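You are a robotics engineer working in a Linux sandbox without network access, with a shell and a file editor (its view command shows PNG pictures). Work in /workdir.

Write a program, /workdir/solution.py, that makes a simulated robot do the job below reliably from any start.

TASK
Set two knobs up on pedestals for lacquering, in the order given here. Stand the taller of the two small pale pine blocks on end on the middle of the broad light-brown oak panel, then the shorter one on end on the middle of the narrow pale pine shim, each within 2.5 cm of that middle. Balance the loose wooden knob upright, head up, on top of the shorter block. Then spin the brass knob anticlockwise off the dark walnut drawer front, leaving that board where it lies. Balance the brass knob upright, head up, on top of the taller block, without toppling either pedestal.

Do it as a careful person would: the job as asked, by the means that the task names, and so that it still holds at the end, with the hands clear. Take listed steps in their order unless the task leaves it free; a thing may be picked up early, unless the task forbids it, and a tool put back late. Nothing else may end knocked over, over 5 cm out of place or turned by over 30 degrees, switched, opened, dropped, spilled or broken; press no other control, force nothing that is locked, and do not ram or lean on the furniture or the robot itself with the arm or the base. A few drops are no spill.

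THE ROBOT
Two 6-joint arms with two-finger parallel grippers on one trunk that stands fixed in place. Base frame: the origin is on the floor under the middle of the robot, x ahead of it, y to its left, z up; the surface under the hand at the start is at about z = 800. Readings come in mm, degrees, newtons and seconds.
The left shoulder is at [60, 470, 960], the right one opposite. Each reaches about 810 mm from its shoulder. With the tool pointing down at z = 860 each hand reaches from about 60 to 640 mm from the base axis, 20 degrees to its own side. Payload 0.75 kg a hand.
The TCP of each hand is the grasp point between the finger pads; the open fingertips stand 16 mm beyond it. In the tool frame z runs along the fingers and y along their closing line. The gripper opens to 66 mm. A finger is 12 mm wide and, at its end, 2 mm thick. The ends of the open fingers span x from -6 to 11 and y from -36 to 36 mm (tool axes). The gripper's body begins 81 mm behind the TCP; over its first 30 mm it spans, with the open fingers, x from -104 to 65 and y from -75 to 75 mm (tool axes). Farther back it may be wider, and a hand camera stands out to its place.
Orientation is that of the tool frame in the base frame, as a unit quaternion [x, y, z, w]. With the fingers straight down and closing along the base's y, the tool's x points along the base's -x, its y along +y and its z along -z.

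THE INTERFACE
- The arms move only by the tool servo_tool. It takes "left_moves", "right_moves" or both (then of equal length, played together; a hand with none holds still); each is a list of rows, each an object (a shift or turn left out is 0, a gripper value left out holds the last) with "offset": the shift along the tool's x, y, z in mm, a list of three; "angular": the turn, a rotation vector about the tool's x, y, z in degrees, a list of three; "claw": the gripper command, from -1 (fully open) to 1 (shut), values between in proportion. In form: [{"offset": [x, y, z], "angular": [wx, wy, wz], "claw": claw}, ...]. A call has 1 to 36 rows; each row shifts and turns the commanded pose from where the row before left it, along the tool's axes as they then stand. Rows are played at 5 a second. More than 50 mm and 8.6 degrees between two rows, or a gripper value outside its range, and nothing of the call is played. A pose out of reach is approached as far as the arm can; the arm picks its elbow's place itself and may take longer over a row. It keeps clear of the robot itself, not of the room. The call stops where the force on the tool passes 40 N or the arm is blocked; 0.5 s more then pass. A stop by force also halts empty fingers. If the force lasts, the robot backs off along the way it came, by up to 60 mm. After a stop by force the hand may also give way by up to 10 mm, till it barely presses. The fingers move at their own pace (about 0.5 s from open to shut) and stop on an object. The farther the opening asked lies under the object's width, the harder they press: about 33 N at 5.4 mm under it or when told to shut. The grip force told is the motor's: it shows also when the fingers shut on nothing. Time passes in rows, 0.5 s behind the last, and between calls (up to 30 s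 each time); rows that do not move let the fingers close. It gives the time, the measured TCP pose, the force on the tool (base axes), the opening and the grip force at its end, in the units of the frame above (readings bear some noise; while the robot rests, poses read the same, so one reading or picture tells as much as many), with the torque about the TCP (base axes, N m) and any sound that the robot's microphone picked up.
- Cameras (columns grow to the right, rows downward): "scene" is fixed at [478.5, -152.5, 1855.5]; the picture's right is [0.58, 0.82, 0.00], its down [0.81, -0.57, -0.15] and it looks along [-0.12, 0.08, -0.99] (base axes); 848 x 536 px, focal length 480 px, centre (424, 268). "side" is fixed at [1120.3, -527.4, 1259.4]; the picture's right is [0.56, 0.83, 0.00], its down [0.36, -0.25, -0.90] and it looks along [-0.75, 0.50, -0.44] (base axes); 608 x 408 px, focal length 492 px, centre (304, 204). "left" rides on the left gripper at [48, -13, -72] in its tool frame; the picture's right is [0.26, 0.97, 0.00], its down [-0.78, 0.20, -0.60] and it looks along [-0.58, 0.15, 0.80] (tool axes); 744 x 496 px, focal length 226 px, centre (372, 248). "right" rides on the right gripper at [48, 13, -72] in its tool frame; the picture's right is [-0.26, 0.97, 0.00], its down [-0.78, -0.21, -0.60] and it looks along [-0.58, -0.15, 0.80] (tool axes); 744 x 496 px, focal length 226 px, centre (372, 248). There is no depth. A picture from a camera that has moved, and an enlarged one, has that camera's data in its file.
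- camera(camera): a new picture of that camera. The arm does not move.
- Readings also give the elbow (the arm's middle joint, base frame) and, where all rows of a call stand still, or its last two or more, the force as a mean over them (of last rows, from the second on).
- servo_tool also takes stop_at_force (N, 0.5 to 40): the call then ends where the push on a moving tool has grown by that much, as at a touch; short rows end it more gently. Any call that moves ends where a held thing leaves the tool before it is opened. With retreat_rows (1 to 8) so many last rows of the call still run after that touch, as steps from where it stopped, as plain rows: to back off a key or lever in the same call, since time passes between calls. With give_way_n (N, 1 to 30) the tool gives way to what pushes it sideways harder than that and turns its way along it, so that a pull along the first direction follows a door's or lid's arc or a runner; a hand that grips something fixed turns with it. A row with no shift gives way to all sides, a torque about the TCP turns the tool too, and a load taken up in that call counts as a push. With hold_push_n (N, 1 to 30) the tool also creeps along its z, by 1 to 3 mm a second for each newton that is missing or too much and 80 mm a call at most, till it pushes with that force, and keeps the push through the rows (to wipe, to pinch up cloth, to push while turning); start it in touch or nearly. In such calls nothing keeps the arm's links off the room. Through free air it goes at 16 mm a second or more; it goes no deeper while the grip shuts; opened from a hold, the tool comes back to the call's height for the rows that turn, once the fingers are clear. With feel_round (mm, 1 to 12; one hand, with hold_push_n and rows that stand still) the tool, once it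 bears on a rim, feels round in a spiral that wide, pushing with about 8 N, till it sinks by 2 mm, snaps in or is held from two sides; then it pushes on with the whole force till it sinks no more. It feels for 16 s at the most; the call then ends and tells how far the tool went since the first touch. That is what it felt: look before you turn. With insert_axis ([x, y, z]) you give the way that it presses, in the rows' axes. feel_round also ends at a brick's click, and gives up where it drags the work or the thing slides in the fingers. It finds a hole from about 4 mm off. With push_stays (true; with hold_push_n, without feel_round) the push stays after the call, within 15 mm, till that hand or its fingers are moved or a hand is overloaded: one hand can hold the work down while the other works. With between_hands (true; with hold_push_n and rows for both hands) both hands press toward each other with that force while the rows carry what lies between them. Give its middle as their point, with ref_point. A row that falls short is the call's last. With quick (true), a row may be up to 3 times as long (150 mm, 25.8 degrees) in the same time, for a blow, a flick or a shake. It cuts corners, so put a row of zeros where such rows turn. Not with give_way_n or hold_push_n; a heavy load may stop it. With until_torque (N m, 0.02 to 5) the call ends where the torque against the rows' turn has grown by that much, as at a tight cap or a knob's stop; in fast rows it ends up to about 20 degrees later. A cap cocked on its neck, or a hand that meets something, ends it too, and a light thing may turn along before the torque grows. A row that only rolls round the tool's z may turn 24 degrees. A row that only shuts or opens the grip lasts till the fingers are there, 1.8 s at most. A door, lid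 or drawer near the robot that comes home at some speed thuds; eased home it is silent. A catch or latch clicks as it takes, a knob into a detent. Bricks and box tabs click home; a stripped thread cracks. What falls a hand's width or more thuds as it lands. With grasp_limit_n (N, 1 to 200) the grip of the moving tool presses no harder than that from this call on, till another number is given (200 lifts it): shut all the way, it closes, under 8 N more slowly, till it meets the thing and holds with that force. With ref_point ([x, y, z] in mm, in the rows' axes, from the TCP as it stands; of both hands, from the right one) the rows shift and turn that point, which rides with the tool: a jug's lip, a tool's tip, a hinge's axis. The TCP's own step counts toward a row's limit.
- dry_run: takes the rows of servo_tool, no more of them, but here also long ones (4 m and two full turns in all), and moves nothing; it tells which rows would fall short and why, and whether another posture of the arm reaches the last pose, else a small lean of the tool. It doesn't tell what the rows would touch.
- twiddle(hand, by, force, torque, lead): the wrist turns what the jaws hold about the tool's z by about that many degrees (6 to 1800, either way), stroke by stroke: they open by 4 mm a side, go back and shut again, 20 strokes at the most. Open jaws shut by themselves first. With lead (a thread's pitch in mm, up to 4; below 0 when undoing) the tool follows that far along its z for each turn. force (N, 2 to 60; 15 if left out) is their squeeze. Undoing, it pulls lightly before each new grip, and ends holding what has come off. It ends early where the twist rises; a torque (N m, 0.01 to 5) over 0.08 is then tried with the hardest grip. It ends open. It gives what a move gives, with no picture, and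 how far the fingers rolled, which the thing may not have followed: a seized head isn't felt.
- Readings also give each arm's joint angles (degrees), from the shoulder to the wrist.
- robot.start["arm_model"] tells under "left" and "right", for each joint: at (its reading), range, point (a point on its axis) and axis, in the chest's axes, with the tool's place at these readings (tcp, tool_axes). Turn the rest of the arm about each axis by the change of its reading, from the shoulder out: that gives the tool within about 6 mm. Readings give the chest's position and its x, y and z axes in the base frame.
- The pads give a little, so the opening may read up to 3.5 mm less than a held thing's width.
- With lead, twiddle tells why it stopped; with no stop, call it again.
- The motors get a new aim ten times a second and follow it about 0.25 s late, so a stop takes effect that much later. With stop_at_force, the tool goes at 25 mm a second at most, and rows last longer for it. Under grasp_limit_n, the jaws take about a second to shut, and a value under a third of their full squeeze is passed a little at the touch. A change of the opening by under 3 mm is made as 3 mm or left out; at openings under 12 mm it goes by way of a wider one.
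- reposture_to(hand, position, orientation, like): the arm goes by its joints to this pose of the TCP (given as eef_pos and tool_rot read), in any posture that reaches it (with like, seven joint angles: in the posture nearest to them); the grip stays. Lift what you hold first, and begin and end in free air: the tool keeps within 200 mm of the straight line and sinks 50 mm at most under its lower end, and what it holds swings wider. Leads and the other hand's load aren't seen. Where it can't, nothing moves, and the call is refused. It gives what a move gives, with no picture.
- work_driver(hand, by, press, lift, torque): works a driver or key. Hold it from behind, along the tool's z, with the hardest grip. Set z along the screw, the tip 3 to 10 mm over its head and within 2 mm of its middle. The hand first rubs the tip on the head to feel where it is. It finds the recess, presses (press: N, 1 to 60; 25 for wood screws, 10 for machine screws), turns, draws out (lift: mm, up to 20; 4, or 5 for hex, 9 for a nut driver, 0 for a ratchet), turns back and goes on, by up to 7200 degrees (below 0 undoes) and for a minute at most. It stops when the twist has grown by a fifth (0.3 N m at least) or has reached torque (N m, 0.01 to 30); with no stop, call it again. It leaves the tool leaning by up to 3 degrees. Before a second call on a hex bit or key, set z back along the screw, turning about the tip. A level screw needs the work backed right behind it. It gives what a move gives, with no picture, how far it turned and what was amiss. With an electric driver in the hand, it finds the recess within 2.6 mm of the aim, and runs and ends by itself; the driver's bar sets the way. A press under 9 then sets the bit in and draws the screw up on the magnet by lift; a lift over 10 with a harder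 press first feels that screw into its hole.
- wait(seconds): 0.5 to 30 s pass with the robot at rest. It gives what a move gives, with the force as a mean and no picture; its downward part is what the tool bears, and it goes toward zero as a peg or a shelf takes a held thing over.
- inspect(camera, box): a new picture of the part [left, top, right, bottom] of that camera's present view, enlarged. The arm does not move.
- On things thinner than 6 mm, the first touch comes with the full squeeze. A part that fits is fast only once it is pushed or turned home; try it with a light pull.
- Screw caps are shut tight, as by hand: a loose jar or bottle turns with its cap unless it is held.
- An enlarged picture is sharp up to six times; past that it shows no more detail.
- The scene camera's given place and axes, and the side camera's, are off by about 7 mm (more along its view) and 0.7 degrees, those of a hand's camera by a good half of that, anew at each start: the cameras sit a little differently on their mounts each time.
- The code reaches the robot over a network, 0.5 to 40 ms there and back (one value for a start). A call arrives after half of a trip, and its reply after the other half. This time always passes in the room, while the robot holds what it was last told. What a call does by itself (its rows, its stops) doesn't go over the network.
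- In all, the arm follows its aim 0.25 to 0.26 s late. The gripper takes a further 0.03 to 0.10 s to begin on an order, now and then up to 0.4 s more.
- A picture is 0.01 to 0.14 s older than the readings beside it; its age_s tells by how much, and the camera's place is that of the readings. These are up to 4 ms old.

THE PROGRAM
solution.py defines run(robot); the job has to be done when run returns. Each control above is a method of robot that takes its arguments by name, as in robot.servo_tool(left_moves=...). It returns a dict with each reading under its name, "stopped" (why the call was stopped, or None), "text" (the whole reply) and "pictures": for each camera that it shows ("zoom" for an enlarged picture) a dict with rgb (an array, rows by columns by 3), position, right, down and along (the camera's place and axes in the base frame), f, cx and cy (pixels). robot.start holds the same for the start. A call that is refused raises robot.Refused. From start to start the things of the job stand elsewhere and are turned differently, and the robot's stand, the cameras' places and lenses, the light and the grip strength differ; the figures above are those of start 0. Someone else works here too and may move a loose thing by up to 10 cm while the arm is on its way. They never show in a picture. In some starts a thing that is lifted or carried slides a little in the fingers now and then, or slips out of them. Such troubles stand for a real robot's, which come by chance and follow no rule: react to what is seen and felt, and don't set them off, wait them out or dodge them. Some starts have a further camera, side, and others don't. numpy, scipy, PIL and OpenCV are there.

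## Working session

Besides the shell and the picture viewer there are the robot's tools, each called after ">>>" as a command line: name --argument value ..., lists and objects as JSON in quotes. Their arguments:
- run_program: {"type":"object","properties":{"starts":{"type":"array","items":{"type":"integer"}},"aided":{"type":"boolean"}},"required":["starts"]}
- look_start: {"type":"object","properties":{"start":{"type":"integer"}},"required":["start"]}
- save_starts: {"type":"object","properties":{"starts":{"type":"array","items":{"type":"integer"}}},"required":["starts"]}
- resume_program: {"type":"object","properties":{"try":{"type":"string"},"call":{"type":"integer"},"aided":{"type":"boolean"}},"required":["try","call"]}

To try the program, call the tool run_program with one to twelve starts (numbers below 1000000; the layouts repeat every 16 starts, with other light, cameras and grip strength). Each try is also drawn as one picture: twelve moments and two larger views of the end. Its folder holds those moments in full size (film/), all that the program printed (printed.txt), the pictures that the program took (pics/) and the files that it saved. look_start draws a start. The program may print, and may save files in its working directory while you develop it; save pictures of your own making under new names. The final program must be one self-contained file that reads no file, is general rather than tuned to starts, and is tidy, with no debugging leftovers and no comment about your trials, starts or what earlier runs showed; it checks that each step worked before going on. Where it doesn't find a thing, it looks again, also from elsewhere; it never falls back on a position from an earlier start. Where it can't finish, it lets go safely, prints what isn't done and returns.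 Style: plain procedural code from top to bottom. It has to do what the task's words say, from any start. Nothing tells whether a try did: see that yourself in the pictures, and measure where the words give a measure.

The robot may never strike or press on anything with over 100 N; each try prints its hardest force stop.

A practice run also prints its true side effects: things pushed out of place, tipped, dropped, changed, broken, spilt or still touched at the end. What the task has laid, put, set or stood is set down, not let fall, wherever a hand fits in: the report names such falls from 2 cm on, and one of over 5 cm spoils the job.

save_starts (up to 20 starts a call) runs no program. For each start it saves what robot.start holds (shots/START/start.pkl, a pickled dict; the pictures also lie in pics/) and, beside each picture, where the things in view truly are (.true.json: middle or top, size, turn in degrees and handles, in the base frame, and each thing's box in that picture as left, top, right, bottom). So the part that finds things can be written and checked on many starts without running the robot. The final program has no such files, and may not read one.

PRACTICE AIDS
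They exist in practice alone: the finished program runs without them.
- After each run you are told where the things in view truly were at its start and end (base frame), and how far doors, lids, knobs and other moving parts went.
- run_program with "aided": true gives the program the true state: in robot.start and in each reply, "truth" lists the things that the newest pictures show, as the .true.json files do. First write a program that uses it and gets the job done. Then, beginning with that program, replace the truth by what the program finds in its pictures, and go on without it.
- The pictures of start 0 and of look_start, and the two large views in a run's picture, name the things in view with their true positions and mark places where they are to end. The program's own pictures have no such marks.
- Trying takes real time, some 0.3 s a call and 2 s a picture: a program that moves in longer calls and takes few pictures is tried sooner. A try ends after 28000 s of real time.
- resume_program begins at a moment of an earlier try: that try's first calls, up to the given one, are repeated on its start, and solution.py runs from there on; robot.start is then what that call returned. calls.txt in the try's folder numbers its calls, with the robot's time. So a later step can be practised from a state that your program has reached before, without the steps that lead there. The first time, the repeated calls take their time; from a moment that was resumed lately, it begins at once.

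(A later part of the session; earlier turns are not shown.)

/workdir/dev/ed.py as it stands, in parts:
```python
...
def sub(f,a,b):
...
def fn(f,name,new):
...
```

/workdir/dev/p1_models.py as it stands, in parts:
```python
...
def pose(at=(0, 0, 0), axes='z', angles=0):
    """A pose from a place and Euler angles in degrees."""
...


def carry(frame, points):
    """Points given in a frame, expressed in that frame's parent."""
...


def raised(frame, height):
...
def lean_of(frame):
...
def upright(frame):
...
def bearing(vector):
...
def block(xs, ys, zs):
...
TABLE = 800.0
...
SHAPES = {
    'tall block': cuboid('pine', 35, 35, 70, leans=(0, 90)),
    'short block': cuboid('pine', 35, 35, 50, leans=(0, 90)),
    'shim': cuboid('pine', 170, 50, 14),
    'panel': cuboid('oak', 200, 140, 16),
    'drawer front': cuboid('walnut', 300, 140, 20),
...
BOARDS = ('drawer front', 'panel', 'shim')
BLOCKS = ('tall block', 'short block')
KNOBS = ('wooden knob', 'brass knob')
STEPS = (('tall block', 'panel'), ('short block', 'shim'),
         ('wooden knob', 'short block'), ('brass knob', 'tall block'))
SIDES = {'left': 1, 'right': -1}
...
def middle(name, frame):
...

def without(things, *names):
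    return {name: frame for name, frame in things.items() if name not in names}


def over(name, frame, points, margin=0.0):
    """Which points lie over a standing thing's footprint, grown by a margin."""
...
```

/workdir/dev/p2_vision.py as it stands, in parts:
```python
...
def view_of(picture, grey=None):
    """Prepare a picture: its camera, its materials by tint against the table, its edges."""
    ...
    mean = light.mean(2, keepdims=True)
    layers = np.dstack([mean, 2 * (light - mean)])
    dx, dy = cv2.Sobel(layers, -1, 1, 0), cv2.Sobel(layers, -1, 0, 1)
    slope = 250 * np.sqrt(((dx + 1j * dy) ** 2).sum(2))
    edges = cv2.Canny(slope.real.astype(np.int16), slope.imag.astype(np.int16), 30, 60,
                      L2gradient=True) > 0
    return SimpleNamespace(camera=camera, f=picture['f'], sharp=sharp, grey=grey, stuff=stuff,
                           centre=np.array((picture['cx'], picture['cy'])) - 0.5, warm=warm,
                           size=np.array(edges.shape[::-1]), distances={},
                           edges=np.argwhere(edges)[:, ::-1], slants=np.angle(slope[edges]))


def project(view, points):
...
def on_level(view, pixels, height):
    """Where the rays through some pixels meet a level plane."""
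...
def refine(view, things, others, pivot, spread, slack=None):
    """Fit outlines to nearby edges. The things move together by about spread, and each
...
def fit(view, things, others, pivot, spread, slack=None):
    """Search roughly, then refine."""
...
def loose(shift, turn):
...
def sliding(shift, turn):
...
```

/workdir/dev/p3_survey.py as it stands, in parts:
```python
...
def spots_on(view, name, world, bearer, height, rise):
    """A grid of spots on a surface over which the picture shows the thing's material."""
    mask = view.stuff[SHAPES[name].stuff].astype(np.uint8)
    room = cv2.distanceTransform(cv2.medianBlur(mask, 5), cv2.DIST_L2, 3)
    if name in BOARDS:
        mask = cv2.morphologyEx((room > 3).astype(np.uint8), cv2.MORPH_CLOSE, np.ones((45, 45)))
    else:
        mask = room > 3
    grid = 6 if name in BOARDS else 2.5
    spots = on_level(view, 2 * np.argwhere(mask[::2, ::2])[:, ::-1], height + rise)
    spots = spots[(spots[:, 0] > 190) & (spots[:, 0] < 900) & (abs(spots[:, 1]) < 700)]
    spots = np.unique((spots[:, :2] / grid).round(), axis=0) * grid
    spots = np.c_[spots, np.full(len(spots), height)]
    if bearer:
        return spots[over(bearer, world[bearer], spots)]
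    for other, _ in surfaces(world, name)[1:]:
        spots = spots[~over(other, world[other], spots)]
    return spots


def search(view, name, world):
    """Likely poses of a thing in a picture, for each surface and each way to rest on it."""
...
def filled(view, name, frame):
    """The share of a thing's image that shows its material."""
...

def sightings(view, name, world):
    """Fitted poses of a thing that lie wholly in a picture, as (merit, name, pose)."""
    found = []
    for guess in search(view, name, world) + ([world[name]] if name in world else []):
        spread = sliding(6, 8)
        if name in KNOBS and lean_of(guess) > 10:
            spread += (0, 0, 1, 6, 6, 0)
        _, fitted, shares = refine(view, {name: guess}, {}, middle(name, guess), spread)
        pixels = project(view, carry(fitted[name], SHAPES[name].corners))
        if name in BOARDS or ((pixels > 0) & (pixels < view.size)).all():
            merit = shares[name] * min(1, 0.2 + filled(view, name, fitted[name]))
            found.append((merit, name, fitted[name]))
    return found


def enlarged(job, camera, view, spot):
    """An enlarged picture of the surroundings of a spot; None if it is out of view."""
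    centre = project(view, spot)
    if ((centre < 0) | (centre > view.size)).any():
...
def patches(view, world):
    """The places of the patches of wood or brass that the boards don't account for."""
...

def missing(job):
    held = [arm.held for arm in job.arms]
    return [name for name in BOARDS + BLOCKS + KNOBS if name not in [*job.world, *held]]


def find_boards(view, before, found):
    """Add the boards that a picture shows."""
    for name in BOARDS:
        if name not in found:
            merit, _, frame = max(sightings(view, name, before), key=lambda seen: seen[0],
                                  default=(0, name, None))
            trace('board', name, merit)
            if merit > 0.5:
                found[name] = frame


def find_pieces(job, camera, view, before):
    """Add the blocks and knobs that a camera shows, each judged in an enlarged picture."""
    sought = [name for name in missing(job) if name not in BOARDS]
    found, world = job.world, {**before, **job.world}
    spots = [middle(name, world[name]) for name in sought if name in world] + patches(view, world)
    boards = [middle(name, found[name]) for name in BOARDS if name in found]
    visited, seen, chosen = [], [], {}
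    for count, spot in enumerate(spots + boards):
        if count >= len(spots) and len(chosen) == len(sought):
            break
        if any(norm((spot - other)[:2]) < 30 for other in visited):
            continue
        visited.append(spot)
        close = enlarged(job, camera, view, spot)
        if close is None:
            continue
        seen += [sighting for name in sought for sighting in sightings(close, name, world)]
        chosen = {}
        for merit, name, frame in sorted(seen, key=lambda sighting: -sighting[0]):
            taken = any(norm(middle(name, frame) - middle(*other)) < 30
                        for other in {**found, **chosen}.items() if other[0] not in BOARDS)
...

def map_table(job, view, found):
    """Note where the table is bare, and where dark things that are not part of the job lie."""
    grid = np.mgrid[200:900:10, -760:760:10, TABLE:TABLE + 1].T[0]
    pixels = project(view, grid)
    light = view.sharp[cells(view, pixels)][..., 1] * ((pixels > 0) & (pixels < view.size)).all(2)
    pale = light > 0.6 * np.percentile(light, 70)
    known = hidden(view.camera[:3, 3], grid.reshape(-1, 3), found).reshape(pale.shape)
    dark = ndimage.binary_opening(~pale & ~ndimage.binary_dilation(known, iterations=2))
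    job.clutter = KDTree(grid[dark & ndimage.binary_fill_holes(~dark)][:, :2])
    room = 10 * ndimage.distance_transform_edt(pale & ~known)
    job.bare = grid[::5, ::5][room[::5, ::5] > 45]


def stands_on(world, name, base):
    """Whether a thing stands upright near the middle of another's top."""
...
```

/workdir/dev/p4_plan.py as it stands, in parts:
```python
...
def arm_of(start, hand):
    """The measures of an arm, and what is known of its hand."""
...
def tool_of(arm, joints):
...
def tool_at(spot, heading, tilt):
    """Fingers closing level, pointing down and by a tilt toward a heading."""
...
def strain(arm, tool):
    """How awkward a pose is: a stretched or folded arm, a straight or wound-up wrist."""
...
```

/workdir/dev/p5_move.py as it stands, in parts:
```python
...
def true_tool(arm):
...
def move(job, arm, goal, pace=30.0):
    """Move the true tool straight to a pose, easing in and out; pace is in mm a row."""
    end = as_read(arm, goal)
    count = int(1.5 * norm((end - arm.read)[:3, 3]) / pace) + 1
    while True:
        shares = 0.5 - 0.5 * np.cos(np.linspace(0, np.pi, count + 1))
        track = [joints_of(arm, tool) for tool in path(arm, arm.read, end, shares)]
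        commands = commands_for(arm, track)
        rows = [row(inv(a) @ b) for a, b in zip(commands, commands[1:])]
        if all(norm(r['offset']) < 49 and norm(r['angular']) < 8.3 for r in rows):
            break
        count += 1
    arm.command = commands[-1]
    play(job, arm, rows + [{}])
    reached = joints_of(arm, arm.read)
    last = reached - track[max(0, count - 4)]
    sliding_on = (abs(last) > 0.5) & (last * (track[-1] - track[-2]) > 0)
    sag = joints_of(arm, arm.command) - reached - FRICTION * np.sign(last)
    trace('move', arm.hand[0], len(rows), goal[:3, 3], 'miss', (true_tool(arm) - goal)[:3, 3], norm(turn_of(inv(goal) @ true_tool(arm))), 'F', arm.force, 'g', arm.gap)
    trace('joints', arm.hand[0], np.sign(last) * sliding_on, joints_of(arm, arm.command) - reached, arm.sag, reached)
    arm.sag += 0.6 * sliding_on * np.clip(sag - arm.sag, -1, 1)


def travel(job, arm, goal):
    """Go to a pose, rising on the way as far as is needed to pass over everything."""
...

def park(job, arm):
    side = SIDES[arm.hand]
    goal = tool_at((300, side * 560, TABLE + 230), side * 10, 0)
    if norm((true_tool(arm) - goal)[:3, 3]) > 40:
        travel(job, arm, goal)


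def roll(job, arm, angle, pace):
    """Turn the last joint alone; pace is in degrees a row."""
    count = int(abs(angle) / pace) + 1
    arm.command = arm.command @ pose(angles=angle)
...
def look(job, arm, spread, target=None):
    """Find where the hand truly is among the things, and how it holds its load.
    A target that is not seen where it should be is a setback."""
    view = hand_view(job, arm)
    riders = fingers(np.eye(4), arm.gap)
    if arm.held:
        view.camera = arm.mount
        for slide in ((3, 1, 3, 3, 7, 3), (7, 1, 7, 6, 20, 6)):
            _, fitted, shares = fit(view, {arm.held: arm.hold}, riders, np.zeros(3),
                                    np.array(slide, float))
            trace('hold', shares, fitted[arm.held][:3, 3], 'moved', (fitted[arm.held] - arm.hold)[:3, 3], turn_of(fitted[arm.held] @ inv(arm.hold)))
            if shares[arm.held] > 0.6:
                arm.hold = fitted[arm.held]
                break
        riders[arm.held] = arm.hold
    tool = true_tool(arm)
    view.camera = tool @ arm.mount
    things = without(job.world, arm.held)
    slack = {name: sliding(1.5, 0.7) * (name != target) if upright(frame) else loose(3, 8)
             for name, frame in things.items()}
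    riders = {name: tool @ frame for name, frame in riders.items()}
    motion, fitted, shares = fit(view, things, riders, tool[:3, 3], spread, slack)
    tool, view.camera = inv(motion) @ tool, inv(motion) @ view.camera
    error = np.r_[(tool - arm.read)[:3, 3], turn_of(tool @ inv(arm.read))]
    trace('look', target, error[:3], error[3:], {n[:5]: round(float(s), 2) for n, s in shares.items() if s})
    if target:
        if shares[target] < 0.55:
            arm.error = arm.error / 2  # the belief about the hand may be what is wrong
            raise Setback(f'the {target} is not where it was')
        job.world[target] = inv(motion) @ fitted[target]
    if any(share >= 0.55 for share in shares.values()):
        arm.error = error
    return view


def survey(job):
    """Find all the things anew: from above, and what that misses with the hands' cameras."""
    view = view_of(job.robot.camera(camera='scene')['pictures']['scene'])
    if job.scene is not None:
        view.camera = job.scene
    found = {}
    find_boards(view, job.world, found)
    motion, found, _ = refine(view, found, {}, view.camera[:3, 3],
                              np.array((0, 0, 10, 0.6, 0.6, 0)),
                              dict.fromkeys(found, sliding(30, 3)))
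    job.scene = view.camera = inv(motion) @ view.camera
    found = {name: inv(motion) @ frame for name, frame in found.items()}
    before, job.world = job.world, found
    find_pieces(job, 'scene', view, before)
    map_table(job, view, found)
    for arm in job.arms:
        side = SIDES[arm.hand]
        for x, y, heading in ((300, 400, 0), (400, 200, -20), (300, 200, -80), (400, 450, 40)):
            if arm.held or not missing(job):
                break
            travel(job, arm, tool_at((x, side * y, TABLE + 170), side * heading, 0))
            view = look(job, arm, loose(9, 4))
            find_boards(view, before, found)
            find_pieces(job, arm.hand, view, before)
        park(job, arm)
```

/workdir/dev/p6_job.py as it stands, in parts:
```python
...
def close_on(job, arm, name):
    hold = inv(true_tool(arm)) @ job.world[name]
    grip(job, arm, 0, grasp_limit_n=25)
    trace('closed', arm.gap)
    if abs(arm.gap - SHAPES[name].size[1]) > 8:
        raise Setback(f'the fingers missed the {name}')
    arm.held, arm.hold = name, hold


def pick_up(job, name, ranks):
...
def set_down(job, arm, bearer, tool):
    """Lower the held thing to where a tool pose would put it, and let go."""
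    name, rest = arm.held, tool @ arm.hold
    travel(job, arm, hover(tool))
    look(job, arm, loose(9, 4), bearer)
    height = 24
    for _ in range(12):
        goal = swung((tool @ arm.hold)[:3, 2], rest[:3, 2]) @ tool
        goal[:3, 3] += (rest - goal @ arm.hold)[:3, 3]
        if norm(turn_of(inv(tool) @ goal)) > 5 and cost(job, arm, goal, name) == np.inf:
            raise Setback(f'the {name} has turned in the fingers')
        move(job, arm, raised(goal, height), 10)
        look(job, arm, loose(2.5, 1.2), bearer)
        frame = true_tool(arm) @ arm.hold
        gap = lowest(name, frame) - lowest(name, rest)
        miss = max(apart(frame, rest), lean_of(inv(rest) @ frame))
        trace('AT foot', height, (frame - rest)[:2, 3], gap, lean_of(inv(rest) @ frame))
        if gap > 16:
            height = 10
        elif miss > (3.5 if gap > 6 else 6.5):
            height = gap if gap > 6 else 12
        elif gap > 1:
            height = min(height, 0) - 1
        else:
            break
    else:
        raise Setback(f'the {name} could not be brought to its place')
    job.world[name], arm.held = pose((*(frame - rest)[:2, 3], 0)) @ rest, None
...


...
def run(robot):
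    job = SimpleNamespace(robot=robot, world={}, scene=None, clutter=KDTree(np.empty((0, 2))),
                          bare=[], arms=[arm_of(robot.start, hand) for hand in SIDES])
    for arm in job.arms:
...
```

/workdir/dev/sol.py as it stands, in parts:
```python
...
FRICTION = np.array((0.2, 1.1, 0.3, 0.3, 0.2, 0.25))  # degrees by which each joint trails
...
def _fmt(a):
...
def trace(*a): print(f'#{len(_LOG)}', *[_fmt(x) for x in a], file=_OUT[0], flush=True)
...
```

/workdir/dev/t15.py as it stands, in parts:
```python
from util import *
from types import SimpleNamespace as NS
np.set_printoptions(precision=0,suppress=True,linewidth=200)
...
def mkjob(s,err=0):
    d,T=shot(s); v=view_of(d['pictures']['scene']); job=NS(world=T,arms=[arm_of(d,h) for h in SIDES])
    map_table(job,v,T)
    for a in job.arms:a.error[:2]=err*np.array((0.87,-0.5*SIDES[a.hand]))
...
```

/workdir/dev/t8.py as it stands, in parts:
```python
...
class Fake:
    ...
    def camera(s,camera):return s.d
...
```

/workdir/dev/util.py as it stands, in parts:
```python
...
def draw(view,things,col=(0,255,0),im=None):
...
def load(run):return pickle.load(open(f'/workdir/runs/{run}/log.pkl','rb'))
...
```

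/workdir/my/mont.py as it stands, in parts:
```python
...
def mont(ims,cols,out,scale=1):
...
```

```bash
cd /workdir/runs; awk -F'[# ]' '$2>=50 && $2<=100' 009_start11/trace.txt | grep -E " (move|joints|TEXT|look|WORLD) " | cut -c1-330 | grep -v "^#84 WORLD"
```

```text
#50 move l 16 [671.9 206.0 908.8] miss [-1.6 -0.2 -4.8] 0.7 F [-15.2 7.0 2.4] g 34.1
#50 joints l [1.0 1.0 -1.0 -0.0 -1.0 1.0] [0.2 0.2 -0.1 0.7 -0.7 -0.1] [-0.1 -0.6 0.3 0.1 -0.2 -0.1] [-27.4 54.0 53.9 27.4 30.9 -34.6]
#51 look shim [-11.0 1.1 -0.5] [-1.7 -0.3 2.2] {shim:1}
#52 move l 6 [693.9 203.5 882.0] miss [-0.4 -0.7 -3.5] 0.57 F [-26.1 12.3 0.1] g 34.1
#52 joints l [1.0 1.0 -1.0 -1.0 1.0 1.0] [0.1 -0.1 0.2 0.4 -0.3 -0.1] [-0.1 -0.8 0.2 0.1 -0.3 -0.3] [-25.9 64.7 37.3 18.5 39.0 -25.8]
#53 look shim [-10.7 0.8 1.6] [-0.8 -1.5 1.6] {shim:0.98}
#54 move l 2 [694.0 203.4 868.0] miss [-0.8 -0.3 -2.6] 0.65 F [-25.0 12.7 1.2] g 34.1
#54 joints l [0.0 1.0 -1.0 -1.0 1.0 -1.0] [0.2 -0.3 0.5 0.1 -0.6 -0.1] [-0.1 -1.0 0.4 0.5 -0.4 -0.3] [-25.8 66.3 36.7 18.1 39.2 -26.8]
#55 look shim [-11.5 0.0 1.6] [-0.9 -0.5 1.8] {shim:0.96}
#56 move l 1 [694.0 203.4 864.6] miss [-0.1 -1.0 -4.4] 0.43 F [8.1 -3.4 -1.8] g 34.1
#56 joints l [0.0 0.0 1.0 1.0 -1.0 -0.0] [0.2 -1.8 1.2 0.6 -0.8 -0.5] [-0.1 -1.3 0.7 0.4 -0.7 -0.1] [-25.8 66.2 38.5 19.5 36.3 -27.2]
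#57 look shim [-9.7 -0.3 1.3] [0.6 -0.4 2.5] {shim:1}
#58 move l 1 [693.9 203.4 857.0] miss [1.2 -0.2 2.6] 0.37 F [25.3 -12.6 -2.1] g 34.1
#58 joints l [1.0 -1.0 1.0 -1.0 -1.0 1.0] [0.1 -2.3 1.3 -0.1 -0.7 0.2] [-0.1 -1.3 0.8 0.4 -0.6 -0.1] [-25.2 65.2 41.0 17.7 33.4 -26.4]
#59 look shim [-8.1 0.6 1.6] [0.1 -0.2 2.1] {shim:0.98}
#60 move l 1 [693.9 203.4 856.0] miss [2.2 0.1 4.0] 0.74 F [3.3 1.8 2.5] g 34.1
#60 joints l [-0.0 0.0 -0.0 1.0 0.0 -1.0] [-0.4 -0.4 1.5 0.8 -0.4 -1.2] [-0.1 -1.2 0.9 0.3 -0.6 -0.0] [-25.5 65.1 41.1 19.1 33.4 -27.1]
#61 look shim [-6.5 1.3 1.0] [-0.4 0.4 2.1] {shim:0.94}
#62 move l 1 [693.9 203.4 855.0] miss [3.4 0.1 4.2] 0.84 F [24.2 -10.3 7.0] g 34.1
#62 joints l [-0.0 0.0 0.0 1.0 -1.0 -1.0] [-0.4 -0.4 2.0 0.5 -0.7 -1.4] [-0.1 -1.2 0.9 0.4 -0.6 -0.6] [-25.8 64.9 42.0 21.5 32.5 -29.2]
#63 look shim [-6.0 1.7 1.2] [-0.4 0.2 2.0] {shim:0.94}
#64 move l 1 [693.9 203.5 853.8] miss [3.9 0.5 5.4] 0.76 F [20.8 -8.9 6.7] g 34.1
#64 joints l [0.0 0.0 -0.0 -0.0 -0.0 0.0] [-0.5 -0.2 2.1 0.4 -0.8 -2.1] [-0.1 -1.2 0.9 0.3 -0.6 -0.9] [-25.7 64.7 42.6 21.4 31.6 -29.5]
#65 look shim [-4.5 2.2 1.1] [-0.3 0.4 2.0] {shim:0.96}
#66 move l 2 [693.8 203.6 852.7] miss [2.8 0.9 6.5] 0.95 F [21.3 -8.5 1.5] g 34.1
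#66 joints l [-0.0 -1.0 1.0 1.0 -1.0 -1.0] [-0.5 -1.1 1.3 0.4 -0.2 -1.2] [-0.1 -1.2 0.9 0.3 -0.6 -0.9] [-25.8 63.6 45.3 23.2 29.3 -32.1]
#67 look shim [-3.8 2.4 1.0] [-0.2 0.7 2.1] {shim:0.98}
#68 move l 2 [693.7 203.6 851.7] miss [3.7 0.5 6.8] 1.01 F [18.5 -7.5 10.2] g 34.1
#68 joints l [-0.0 0.0 0.0 1.0 -1.0 -1.0] [-0.4 0.6 1.8 -0.1 -0.3 -1.1] [-0.1 -0.6 0.9 0.2 -0.2 -0.9] [-26.0 63.5 45.9 24.8 28.3 -33.4]
#69 look shim [-3.6 3.0 1.0] [-0.4 0.7 2.0] {shim:0.98}
#70 TEXT servo_tool 80.8 (left hand out of reach, approached as far as the arm can: row 1 (row 1: the arm can't take that pose from this posture; short by 0.0 mm and 3.0 degrees)) None
#72 move l 9 [677.1 208.0 910.0] miss [-8.6 -1.6 -11.7] 1.97 F [18.9 -10.8 -6.6] g 66
#72 joints l [-1.0 -1.0 1.0 0.0 -0.0 -0.0] [0.3 -0.5 -4.4 -7.2 5.4 7.1] [-0.1 -0.6 0.9 -0.2 -0.2 -0.9] [-27.3 53.5 58.1 31.4 25.2 -41.3]
#73 move l 1 [668.5 206.4 908.3] miss [3.4 0.7 2.0] 3.77 F [20.7 -10.3 -4.1] g 66
#73 joints l [-0.0 -1.0 0.0 0.0 -0.0 -0.0] [0.4 -0.7 -3.9 -9.2 4.1 9.0] [0.3 -0.0 0.3 -0.2 -0.2 -0.9] [-27.4 52.3 59.8 38.7 22.3 -49.3]
#74 move l 18 [300.0 560.0 1030.0] miss [-10.0 1.6 -25.9] 4.28 F [4.8 1.2 -5.0] g 66
#74 joints l [1.0 -1.0 0.0 -1.0 0.0 1.0] [-3.0 2.1 -7.6 2.6 7.7 -3.8] [0.3 0.2 0.3 -0.2 -0.2 -0.9] [23.1 -10.9 112.1 -2.9 75.1 14.8]
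#79 WORLD {drawe:[371.7 26.5 800.0 0.0] panel:[570.8 -217.6 800.0 0.0] shim:[694.3 202.5 800.0 0.0] tall :[569.7 -215.8 816.0 0.0] woode:[466.7 324.8 800.0 0.0] brass:[371.8 26.1 820.0 0.0] short:[699.1 176.3 831.5 90.0]}
#85 move l 24 [473.3 350.1 879.1] miss [-5.3 -4.3 -25.5] 0.21 F [-13.4 -0.5 2.4] g 66
#85 joints l [-1.0 1.0 -1.0 -1.0 -0.0 1.0] [-0.0 -0.2 -1.9 0.8 3.0 -4.4] [-0.3 0.8 0.3 0.4 -0.2 -1.5] [3.5 48.8 81.2 -50.5 81.1 134.3]
#86 look wooden knob [2.6 -0.7 4.8] [-1.7 -0.6 3.0] {drawe:0.52 panel:0.5 shim:1 tall :0.92 woode:0.79 brass:0.86 short:0.94}
#87 move l 3 [466.8 326.4 863.9] miss [-4.2 0.1 -17.5] 0.83 F [16.2 1.5 -7.5] g 66
#87 joints l [-1.0 -0.0 1.0 1.0 -1.0 -1.0] [-0.1 -2.2 -1.4 1.2 2.9 -4.9] [-0.0 0.2 -0.3 0.8 -0.2 -2.1] [1.0 48.6 83.4 -49.9 78.6 133.9]
#88 look wooden knob [2.9 -0.9 4.6] [-1.7 -0.5 3.1] {drawe:0.35 panel:0.4 shim:1 tall :0.88 woode:0.81 brass:0.83 short:0.97}
#89 move l 1 [466.8 326.4 845.9] miss [0.0 -0.3 -16.5] 0.57 F [-13.8 0.1 5.4] g 66
#89 joints l [-0.0 1.0 -1.0 -0.0 -0.0 0.0] [-0.0 -0.5 -1.3 0.7 2.5 -4.2] [0.0 0.2 -0.9 0.9 0.4 -2.7] [1.0 51.2 82.3 -50.2 77.5 134.5]
#90 look wooden knob [2.7 -1.1 4.5] [-1.6 -0.5 3.1] {drawe:0.42 shim:1 tall :0.96 woode:0.74 short:1}
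#91 move l 1 [466.8 326.4 831.9] miss [5.5 -0.6 -4.1] 1.95 F [-4.4 0.2 2.9] g 66
#91 joints l [-0.0 0.0 -0.0 -1.0 -0.0 0.0] [0.1 -0.8 -1.5 1.3 2.7 -4.6] [0.0 -0.4 -1.0 0.9 0.4 -2.7] [1.1 51.4 82.2 -51.1 76.3 134.9]
#92 look wooden knob [3.0 -1.0 4.6] [-1.6 -0.5 3.2] {panel:0.71 shim:0.98 tall :0.93 woode:0.7 short:1}
#93 move l 2 [466.8 326.4 831.9] miss [5.7 1.3 -5.8] 2.63 F [-3.1 0.2 -1.4] g 66
#93 joints l [-0.0 -0.0 -0.0 1.0 -0.0 0.0] [-0.1 -1.6 -1.3 1.5 3.0 -4.5] [0.0 -0.4 -1.0 1.3 0.4 -2.7] [1.1 51.4 82.1 -50.3 76.0 136.2]
#94 look wooden knob [2.6 -1.2 4.8] [-1.6 -0.5 3.2] {drawe:0.75 panel:0.65 shim:1 tall :1 woode:0.71 short:1}
#95 move l 2 [466.8 326.4 831.9] miss [5.6 1.4 -6.0] 2.87 F [-2.6 -1.0 -2.6] g 66
#95 joints l [-0.0 -0.0 0.0 0.0 -0.0 -0.0] [-0.1 -1.5 -1.5 1.4 3.3 -4.5] [0.0 -0.4 -1.0 1.2 0.4 -2.7] [1.1 51.3 82.1 -50.2 75.8 136.2]
#96 look wooden knob [2.8 -0.6 4.5] [-1.6 -0.5 3.2] {drawe:0.75 panel:0.71 shim:1 tall :1 woode:0.67 short:1}
#97 move l 2 [466.8 326.4 831.9] miss [5.0 0.8 -5.5] 2.53 F [-8.5 1.0 -1.3] g 66
#97 joints l [-0.0 -0.0 0.0 -0.0 0.0 -0.0] [-0.1 -1.6 -1.4 0.9 2.9 -4.5] [0.0 -0.4 -1.0 1.2 0.4 -2.7] [1.0 51.3 82.1 -50.3 76.1 136.1]
#98 look wooden knob [2.7 -1.1 4.4] [-1.6 -0.5 3.2] {drawe:0.62 panel:0.73 shim:1 tall :1 woode:0.75 short:1}
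#99 move l 2 [466.8 326.4 831.9] miss [6.2 -0.5 -4.9] 3.01 F [-0.8 -2.0 -2.3] g 66
#99 joints l [-0.0 -0.0 0.0 -0.0 -0.0 0.0] [0.1 -1.6 -1.4 1.4 3.1 -5.1] [0.0 -0.4 -1.0 1.2 0.4 -2.7] [1.0 51.3 82.1 -50.7 76.0 136.7]
#100 move l 4 [473.0 325.9 887.1] miss [2.5 2.7 -11.0] 2.28 F [12.6 -1.8 -7.4] g 66
#100 joints l [0.0 -1.0 0.0 1.0 1.0 -1.0] [-0.1 -1.8 -2.4 1.5 3.4 -5.3] [0.0 -0.4 -1.0 1.2 0.4 -2.7] [1.2 44.4 82.6 -49.5 78.2 133.0]
```

```bash
cd /workdir/dev; python3 - <<'E'
from util import *
ims=[]
for run,idx in (('009_start10',(97,98,99)),('009_start11',(76,77,78))):
    st,log=load(run)
    for i in idx:
        n,k,r=log[i-1]
        ims.append(list(r['pictures'].values())[0]['rgb'])
mont(ims,3,'/workdir/my/m.png',0.65)
E
```

```text
(no output)
```

View /workdir/my/m.png

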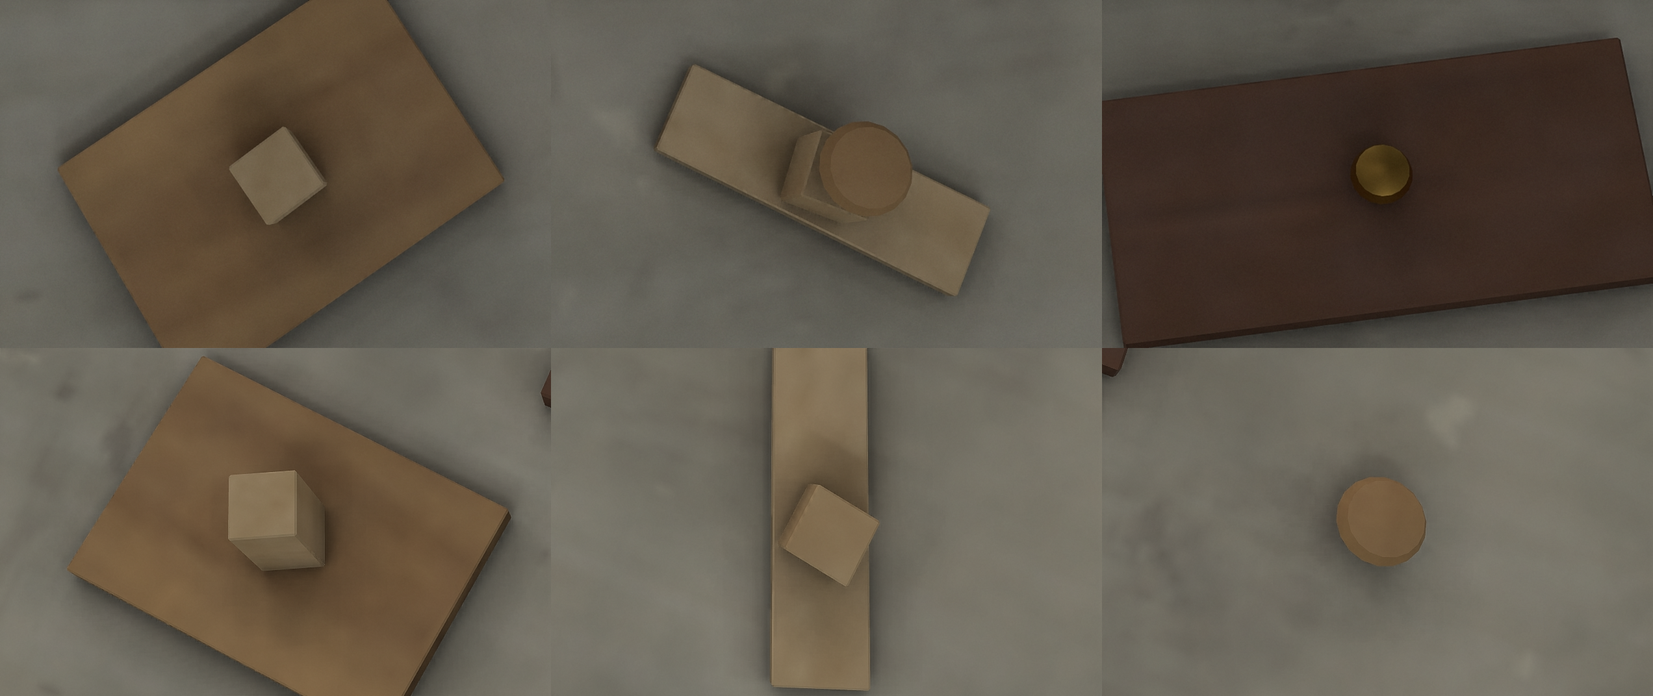

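```bash
cd /workdir/dev; python3 - <<'E'
from util import *
import re
np.set_printoptions(precision=2,suppress=True,linewidth=200)
st,log=load('009_start11')
for i in (66,68,70,71,72):
    n,k,r=log[i-1]; print(i,k if i in(70,71) else '',r['time_s'],r['left_eef_pos'],r['left_joint angles'],r['left_force'],r['left_finger_gap'])
print([l for l in log[69][2]['text'].split('\n') if 'reach' in l])
S=[];L=[]
for f in glob.glob('/workdir/runs/00[79]_start*/trace.txt'):
    if f.endswith(('start11/trace.txt','start1/trace.txt')):continue
    rows=0
    for l in open(f):
        m=re.match(r'#\d+ move . (\d+)',l)
        if m:rows=int(m[1])
        if ' joints ' in l and rows>=8:
            d,lead,sag,q=[np.array(x.split(),float) for x in re.findall(r'\[(.*?)\]',l)]
            S.append(np.where(d!=0,lead-FRICTION*d,np.nan));L.append(lead)
S=np.array(S);print(len(S));print(np.nanpercentile(S,[1,10,50,90,99],axis=0));print(np.percentile(L,[1,99],axis=0))
E
grep -h "hold {brass" ../runs/009_start9/trace.txt | tail -6 | cut -c1-120; grep -c "out of reach" ../runs/00[79]*/trace.txt | tr '\n' ' '
```

```text
66  76.6 [701.1, 202.2, 858.1] [25.9, 52.3, 0.0, 56.4, -23.2, 29.4, 32.0] [21.3, -8.5, 1.5] 34.1
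68  78.0 [701.2, 201.7, 857.5] [26.0, 52.2, 0.0, 57.2, -24.8, 28.3, 33.4] [18.5, -7.5, 10.2] 34.1
70 {'left_moves': [{'claw': -0.27575757575757587}, {}]} 80.8 [702.0, 201.5, 858.6] [26.0, 52.2, 0.0, 57.3, -25.8, 27.8, 34.5] [10.1, -5.9, 0.8] 42.0
71 {'left_moves': [{'claw': -1.0}, {}]} 81.9 [701.8, 202.0, 857.9] [26.0, 52.2, 0.0, 57.3, -25.7, 28.2, 34.4] [-7.6, 4.1, -1.1] 66.0
72  84.4 [672.1, 203.4, 897.3] [27.3, 42.3, 0.0, 69.3, -31.4, 25.2, 41.2] [18.9, -10.8, -6.6] 66.0
["left hand out of reach, approached as far as the arm can: row 1 (row 1: the arm can't take that pose from this posture; short by 0.0 mm and 3.0 degrees)"]
293
[[-1.2  -1.44 -0.99 -1.61 -1.   -1.45]
 [-0.8  -1.1  -0.6  -1.3  -0.6  -0.95]
 [ 0.   -0.5  -0.1   0.1  -0.1   0.05]
 [ 0.84  0.1   0.4   1.    0.2   1.05]
 [ 1.33  0.4   0.9   1.5   0.4   1.53]]
[[-1.   -2.41 -1.21 -1.4  -0.91 -1.2 ]
 [ 1.02  1.01  1.1   1.32  0.6   1.51]]
#130 hold {brass knob:0.95} [-0.4 0.2 27.2] moved [0.1 0.1 -0.3] [-0.1 0.2 -1.4]
#153 hold {brass knob:0.64} [19.3 0.4 27.5] moved [1.0 1.8 7.1] [0.6 -10.4 5.3]
#159 hold {brass knob:0.85} [20.0 1.0 23.5] moved [0.7 0.6 -4.0] [-0.9 -1.8 -2.1]
#161 hold {brass knob:0.86} [20.0 0.9 23.4] moved [0.0 -0.0 -0.0] [-0.2 -0.1 -0.5]
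#163 hold {brass knob:0.89} [20.1 1.0 23.5] moved [0.0 0.0 0.0] [-1.6 0.0 -2.5]
#165 hold {brass knob:0.9} [20.1 1.0 23.4] moved [0.0 0.0 -0.1] [1.2 0.2 2.2]
../runs/007_start1/trace.txt:0 ../runs/007_start2/trace.txt:0 ../runs/007_start3/trace.txt:0 ../runs/007_start4/trace.txt:0 ../runs/009_start10/trace.txt:0 ../runs/009_start11/trace.txt:2 ../runs/009_start12/trace.txt:0 ../runs/009_start5/trace.txt:0 ../runs/009_start6/trace.txt:0 ../runs/009_start7/trace.txt:0 ../runs/009_start8/trace.txt:0 ../runs/009_start9/trace.txt:0 
```

```bash
cd /workdir/dev; python3 - <<'E'
from ed import *
F='p3_survey.py'
sub('p1_models.py',"from types import","from itertools import combinations, product\nfrom types import")
sub('p1_models.py',"def without(",'''def alike(name, one, other):
    """Whether two poses of a thing are much the same; a block's two ends look alike."""
    agreement = one[:3, 2] @ other[:3, 2]
    return (norm(middle(name, one) - middle(name, other)) < 12
            and (agreement if name in KNOBS else abs(agreement)) > 0.9)


def without(''')
sub('p2_vision.py',"size=np.array(edges.shape[::-1]), distances={},","size=np.array(edges.shape[::-1]), distances={}, focus=None,")
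sub(F,"""    spots = on_level(view, 2 * np.argwhere(mask[::2, ::2])[:, ::-1], height + rise)
""","""    pixels = 2 * np.argwhere(mask[::2, ::2])[:, ::-1]
    if view.focus is not None:
        pixels = pixels[norm(pixels - project(view, view.focus), axis=1) < view.size[1] / 4]
    spots = on_level(view, pixels, height + rise)
""")
fn(F,'sightings','''
def sightings(view, name, world):
    """Fitted poses of a thing that lie wholly in a picture, as (merit, name, pose)."""
    found = []
    for guess in search(view, name, world) + ([world[name]] if name in world else []):
        spread = sliding(6, 8)
        if name not in BOARDS:
            spread += (0, 0, 1.5, 1, 1, 0) if upright(guess) else (0, 0, 2, 5, 5, 0)
        _, fitted, shares = refine(view, {name: guess}, {}, middle(name, guess), spread)
        frame = fitted[name]
        pixels = project(view, carry(frame, SHAPES[name].corners))
        if name in BOARDS or ((pixels > 0) & (pixels < view.size)).all():
            merit = shares[name] * min(1, 0.2 + filled(view, name, frame))
            if upright(guess):
                frame = pose((*middle(name, frame)[:2], guess[2, 3]), 'z', bearing(frame[:2, 0]))
            found.append((merit, name, frame))
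    return found
''')
fn(F,'missing','''
def missing(job):
    held = [arm.held for arm in job.arms]
    return [name for name in BOARDS + BLOCKS + KNOBS if name not in [*job.world, *held]]


def weigh(seen, name, before):
    """The likeliest distinct poses of a thing, each with the weight of its evidence: its
    merit from each viewpoint, more if it was there before, less if it has fallen over."""
    seen = [[(merit, frame) for merit, what, frame in view if what == name] for view in seen]
    options = []
    for _, frame in sorted(sum(seen, []), key=lambda sighting: -sighting[0]):
        if not any(alike(name, frame, other) for _, other in options):
            merits = [max((merit - 0.6 for merit, other in view if alike(name, frame, other)),
                          default=-1) for view in seen]
            weight = sum(merit for merit in merits if merit > 0) or max(merits)
            weight += 0.25 * (name in before and alike(name, frame, before[name]))
            options.append((weight - 0.08 * (not upright(frame)), frame))
    return sorted((option for option in options if option[0] > 0), key=lambda o: -o[0])[:3]


def settle(job, seen, before):
    """Take the likeliest poses at which no two pieces overlap into the world.
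    Gives the pieces for which another pose is nearly as likely."""
    job.world = without(job.world, *BLOCKS, *KNOBS)
    names = [name for name in missing(job) if name not in BOARDS]
    layouts = []
    for options in product(*(weigh(seen, name, before) + [(0, None)] for name in names)):
        layout = {name: frame for name, (weight, frame) in zip(names, options) if weight}
        if all(norm(middle(*a) - middle(*b)) > 28 for a, b in combinations(layout.items(), 2)):
            layouts.append((sum(weight for weight, _ in options), layout))
    most, best = max(layouts, key=lambda layout: layout[0])
    job.world.update(best)
    return {name for weight, layout in layouts for name in best
            if weight > most - 0.12 and layout.get(name) is not best[name]}
''')
fn(F,'find_boards','''
def find_boards(job, view, before):
    """Add the boards that a picture shows to the world."""
    for name in BOARDS:
        if name not in job.world:
            merit, _, frame = max(sightings(view, name, before), key=lambda seen: seen[0],
                                  default=(0, name, None))
            trace('board', name, merit)
            if merit > 0.5:
                job.world[name] = frame
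''')
fn(F,'find_pieces','''
def find_pieces(job, camera, view, spots, seen, before):
    """Look for the blocks and knobs in enlarged pictures: at some spots, then, while any is
    missing, at whatever else is wood or brass. Gives those that are still in doubt."""
    seen.append([])
    doubtful = settle(job, seen, before)
    sought = doubtful | set(missing(job)) - set(BOARDS)
    world = {**before, **job.world}
    places = [(spot, spot) for spot in spots + patches(view, world)]
    places += [(middle(name, world[name]), None) for name in BOARDS if name in job.world]
    for count, (spot, focus) in enumerate(places):
        if count >= len(spots) and not doubtful and not sought & set(missing(job)):
            break
        if focus is not None and any(norm((spot - other)[:2]) < 20 for other, _ in places[:count]):
            continue
        close = enlarged(job, camera, view, spot)
        if close is None:
            continue
        close.focus = focus
        for name, base in STEPS:
            for merit, _, frame in sightings(close, name, world) if name in sought else []:
                seen[-1].append((merit, name, frame))
                if name in KNOBS and stands_on({**world, name: frame}, name, base):
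                    seen[-1].append((0.7 * merit, base, world[base]))  # hidden by its knob
        doubtful = settle(job, seen, before)
    trace('pieces', doubtful, [(n[:5], round(w, 2), f[:3, 3].round().tolist(), round(lean_of(f))) for n in sought for w, f in weigh(seen, n, before)])
    return doubtful
''')
sub(F,"def map_table(job, view, found):","def map_table(job, view):")
sub(F,"grid.reshape(-1, 3), found)","grid.reshape(-1, 3), job.world)")
F='p5_move.py'
fn(F,'survey','''
def scene_view(job, before):
    """Find the boards from above; at first their known sizes also correct the camera's pose."""
    view = view_of(job.robot.camera(camera='scene')['pictures']['scene'])
    if job.scene is not None:
        view.camera = job.scene
    find_boards(job, view, before)
    if job.scene is None:
        motion, boards, _ = refine(view, job.world, {}, view.camera[:3, 3],
                                   np.array((0, 0, 10, 0.6, 0.6, 0)),
                                   dict.fromkeys(job.world, sliding(30, 3)))
        job.scene = view.camera = inv(motion) @ view.camera
        job.world = {name: inv(motion) @ frame for name, frame in boards.items()}
    return view


def lookout(job, spot, swing):
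    """An arm and a pose from which its camera sees a spot aslant."""
    arm = min(job.arms, key=lambda arm: norm(spot - arm.shoulder))
    for back in range(110, 700, 40):
        tool = (pose((*spot[:2], TABLE + 180), 'z', bearing(spot - arm.shoulder) + swing)
                @ tool_at((-back, 0, 0), 0, 25))
        if strain(arm, tool) < 4:
            return arm, tool
    return arm, tool_at((350, SIDES[arm.hand] * 300, TABLE + 180), bearing(spot - arm.shoulder), 0)


def survey(job):
    """Find all the things anew: from above, and what that leaves open with a hand's camera."""
    before, job.world, seen = without(job.world, job.doubted), {}, []
    view = scene_view(job, before)
    spots = [middle(*piece) for piece in without(before, *BOARDS).items()]
    doubtful = find_pieces(job, 'scene', view, spots, seen, before)
    map_table(job, view)
    hints = {**before, **job.world}
    spots = [(middle(name, hints[name]), swing) for swing in (-25, 25)
             for name in sorted(doubtful) + missing(job) if name in hints]
    round_trip = [(spot, 0) for spot in block((400, 650), (-450, -150, 200), (TABLE,))]
    for count, (spot, swing) in enumerate(spots + round_trip):
        if not missing(job) and (not doubtful or count >= len(spots)):
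            break
        arm, tool = lookout(job, spot, swing)
        travel(job, arm, tool)
        view = look(job, arm, loose(9, 4))
        find_boards(job, view, before)
        doubtful = find_pieces(job, arm.hand, view, [spot], seen, before)
        park(job, arm)
    job.doubted = None
''')
sub(F,"""            arm.error = arm.error / 2  # the belief about the hand may be what is wrong
""","""            job.doubted = target
            arm.error = arm.error / 2  # the belief about the hand may be what is wrong
""")
sub(F,"""        for slide in ((3, 1, 3, 3, 7, 3), (7, 1, 7, 6, 20, 6)):
            _, fitted, shares = fit(view, {arm.held: arm.hold}, riders, np.zeros(3),
                                    np.array(slide, float))
""","""        best = 0.55
        for slide in ((3, 1, 3, 3, 7, 3), (7, 1, 7, 6, 20, 6)):
            _, fitted, shares = fit(view, {arm.held: arm.hold}, riders, np.zeros(3),
                                    np.array(slide, float))
""")
sub(F,"""            if shares[arm.held] > 0.6:
                arm.hold = fitted[arm.held]
                break
""","""            if shares[arm.held] > best:
                best, arm.hold = shares[arm.held], fitted[arm.held]
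            if best > 0.72:
                break
""")
sub(F,"""    arm.sag += 0.6 * sliding_on * np.clip(sag - arm.sag, -1, 1)
""","""    if count > 3 and abs(sag - arm.sag).max() > 3.5:  # the robot has changed its command itself
        trace('RESYNC', sag - arm.sag)
        arm.command = tool_of(arm, reached + arm.sag + FRICTION * np.sign(last))
    else:
        arm.sag += 0.6 * sliding_on * np.clip(sag - arm.sag, -1, 1)
""")
fn(F,'park','''
def park(job, arm):
    """Rise clear of the things and go to the side, out of the scene camera's way."""
    side, tool = SIDES[arm.hand], true_tool(arm)
    goal = tool_at((300, side * 560, TABLE + 230), side * 10, 0)
    if tool[2, 3] < TABLE + 135:
        move(job, arm, raised(tool, TABLE + 150 - tool[2, 3]), 20)
    if norm((tool - goal)[:3, 3]) > 40:
        travel(job, arm, goal)
''')
F='p6_job.py'
sub(F,"""    arm.held, arm.hold = name, hold
""","""    arm.held, arm.hold = name, hold
    del job.world[name]
""")
sub(F,"""        elif gap > 1:
            height = min(height, 0) - 1
        else:
            break
""","""        elif gap > 1.5 and (height > 0 or gap > 4 or gap < last - 1):
            height = min(height, 0.5) - 1.5
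        else:
            break
        last = gap
""")
sub(F,"    height = 24\n","    height = last = 24\n")
sub(F,"bare=[], arms","bare=[], doubted=None, arms")
E
./build.sh; sed -i 's/map_table(job,v,T)/map_table(job,v)/' t15.py; grep -n "job.world\[" p4_plan.py p6_job.py | cut -c1-140
```

```text
p4_plan.py:132:    frame = job.world[name]
p4_plan.py:157:    goal = top(base, job.world[base])[:3, 3]
p4_plan.py:161:        spots += [('drawer front', carry(top('drawer front', job.world['drawer front']), spot))
p6_job.py:7:        grasp = job.world[name] @ inv(hold)
p6_job.py:19:    travel(job, arm, hover(job.world[name] @ inv(hold)))
p6_job.py:22:        move(job, arm, raised(job.world[name] @ inv(hold), height), 12)
p6_job.py:27:    hold = inv(true_tool(arm)) @ job.world[name]
p6_job.py:33:    del job.world[name]
p6_job.py:42:            job.world[name] = frame
p6_job.py:53:    foot = job.world[name][:3, 3]
p6_job.py:56:    job.world[name] = pose(foot, 'z', wound_up)
p6_job.py:64:            trace('AT turned', foot - top(board, job.world[board])[:3, 3])
p6_job.py:71:        job.world[name], arm.held = pose(foot, 'z', wound_up), None
p6_job.py:120:    job.world[name], arm.held = pose((*(frame - rest)[:2, 3], 0)) @ rest, None
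```

```bash
cd /workdir/dev; cat > t17.py <<'E'
from util import *
from types import SimpleNamespace as NS
last=[None]
sol.trace=lambda *a:last.__setitem__(0,a)
def surveys(run):
    st,log=load(run);out=[]
    for i,(n,k,r) in enumerate(log):
        if k.get('camera')=='scene':
            if n=='camera':out.append((i+1,r,[]))
            else:out[-1][2].append((k['box'],r))
    return st,out
for run in sys.argv[1:]:
    st,S=surveys(run);job=NS(world={},scene=None,arms=[arm_of(st,h) for h in SIDES]);o=[]
    for i,r,Z in S[:5]:
        cnt=[0]
        def insp(camera,box):
            cnt[0]+=1;return min(Z,key=lambda z:norm(np.subtract(z[0],box)))[1]
        job.robot=NS(camera=lambda camera:r,inspect=insp)
        before={n:f for n,f in job.world.items() if n not in KNOBS};job.world={};seen=[];t=time.time()
        v=scene_view(job,before)
        d=find_pieces(job,'scene',v,[middle(*p) for p in without(before,*BOARDS).items()],seen,before)
        o.append(f"#{i} z{cnt[0]} {time.time()-t:.0f}s "+''.join('01'[int(stands_on(job.world,*s))] for s in STEPS)+('' if all(upright(f) for f in job.world.values()) else 'F'))
        if d or missing(job):print('   ',i,missing(job),sol._fmt(last[0][1:]))
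    print(run,' | '.join(o))
E
(python3 t17.py 007_start1 007_start2 007_start3 007_start4 009_start5 009_start6 > a.txt &  python3 t17.py 009_start7 009_start8 009_start9 009_start10 009_start11 009_start12 > b.txt; wait); cat a.txt b.txt | cut -c1-330
```

```text
    114 ['wooden knob'] (set() ((tall  0.65 (689 -360 816) 0) (tall  0.04 (557 -83 814) 0) (short 0.65 (556 -84 814) 0) (brass 0.4 (410 -121 820) 0)))
007_start1 #7 z4 3s 0000 | #27 z5 3s 0000F | #57 z5 3s 1000 | #91 z7 7s 1100 | #114 z6 7s 1100
007_start2 #7 z4 2s 0000 | #34 z5 3s 1000 | #63 z5 4s 1100 | #95 z3 3s 1110 | #135 z3 3s 1110
    92 ['short block'] ({'wooden knob'} ((tall  0.65 (578 -168 816) 0) (woode 0.03 (657 132 814) 0) (short 0.09 (577 -173 816) 0) (brass 0.4 (363 32 820) 0) (brass 0.01 (358 33 853) 174)))
    134 ['short block', 'wooden knob'] (set() ((tall  0.65 (578 -168 816) 0) (short 0.12 (577 -173 816) 0) (brass 0.4 (327 33 820) 0)))
007_start3 #7 z4 3s 0000 | #34 z5 3s 1000 | #63 z7 7s 1100 | #92 z6 7s 1000 | #134 z6 7s 1000
007_start4 #7 z4 3s 0000 | #36 z5 3s 1000 | #63 z7 6s 1100 | #92 z3 3s 1110 | #139 z3 3s 1110
009_start5 #7 z4 3s 0000 | #36 z5 3s 1000 | #71 z7 6s 1100 | #99 z3 3s 1110 | #137 z2 3s 1111
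009_start6 #7 z4 3s 0000 | #36 z5 3s 1000 | #65 z7 7s 1100 | #94 z3 3s 1110 | #139 z3 3s 1110
009_start7 #7 z4 2s 0000 | #34 z5 3s 1000 | #65 z5 3s 1100 | #94 z3 3s 1110 | #141 z3 3s 1110
009_start8 #7 z4 2s 0000 | #34 z5 3s 1000 | #62 z7 6s 1100 | #89 z3 3s 1110 | #127 z2 3s 1111
009_start9 #7 z4 3s 0000 | #38 z5 3s 1000 | #66 z7 7s 1100 | #94 z4 4s 1110 | #135 z4 4s 1110
009_start10 #7 z4 3s 0000 | #34 z5 3s 1000 | #66 z7 7s 1100 | #96 z3 3s 1110 | #149 z3 3s 1110
009_start11 #7 z4 2s 0000 | #35 z5 3s 1000 | #75 z7 6s 1100 | #80 z4 3s 1100 | #102 z4 3s 1100
009_start12 #7 z4 2s 0000 | #41 z5 3s 1000 | #72 z7 6s 1100 | #103 z4 4s 1110 | #142 z4 4s 1110
```

```bash
cd /workdir/dev; cat > t18.py <<'E'
import sys; sys.argv=sys.argv[:1]
from t17 import *
st,S=surveys('007_start3');job=NS(world={},scene=None,arms=[arm_of(st,h) for h in SIDES]);ims=[]
for i,r,Z in S[:4]:
    job.robot=NS(camera=lambda camera:r,inspect=lambda camera,box:min(Z,key=lambda z:norm(np.subtract(z[0],box)))[1])
    before={n:f for n,f in job.world.items() if n not in KNOBS};job.world={};seen=[]
    v=scene_view(job,before)
    d=find_pieces(job,'scene',v,[middle(*p) for p in without(before,*BOARDS).items()],seen,before)
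    if i>60:
        W={**before,**job.world};print(i,{n:f[:3,3].round().tolist() for n,f in W.items()})
        c=enlarged(job,'scene',v,middle('short block',W['short block']));ims.append(draw(c,W))
        for n in ('short block','wooden knob'):print([(round(m,2),f[:3,3].round().tolist(),round(lean_of(f))) for m,_,f in sightings(c,n,W)])
        ims.append(np.dstack([c.stuff['pine'],c.stuff['oak'],c.stuff['brass']]).astype(np.uint8)*200); ims[-1][c.edges[:,1],c.edges[:,0]]=255
mont(ims,2,'/workdir/my/m.png',0.8)
E
python3 t18.py | sed 's/np.float64//g'
```

```text
63 {'drawer front': [363.0, 33.0, 800.0], 'panel': [578.0, -169.0, 800.0], 'shim': [657.0, 129.0, 800.0], 'tall block': [578.0, -168.0, 816.0], 'short block': [656.0, 129.0, 814.0], 'wooden knob': [402.0, 281.0, 800.0], 'brass knob': [363.0, 32.0, 820.0]}
[((0.97), [656.0, 129.0, 814.0], 0), ((0.63), [651.0, 112.0, 831.0], 88), ((0.97), [656.0, 129.0, 814.0], 0)]
[]
92 {'drawer front': [363.0, 33.0, 800.0], 'panel': [578.0, -169.0, 800.0], 'shim': [657.0, 129.0, 800.0], 'tall block': [578.0, -168.0, 816.0], 'short block': [656.0, 129.0, 814.0], 'wooden knob': [657.0, 132.0, 814.0], 'brass knob': [363.0, 32.0, 820.0]}
[((0.51), [630.0, 63.0, 832.0], 90), ((0.34), [656.0, 129.0, 814.0], 0)]
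[((0.63), [657.0, 132.0, 814.0], 0), ((0.39), [656.0, 134.0, 854.0], 176), ((0.45), [655.0, 128.0, 864.0], 0), ((0.47), [653.0, 132.0, 905.0], 175), ((0.61), [657.0, 132.0, 814.0], 0)]
```

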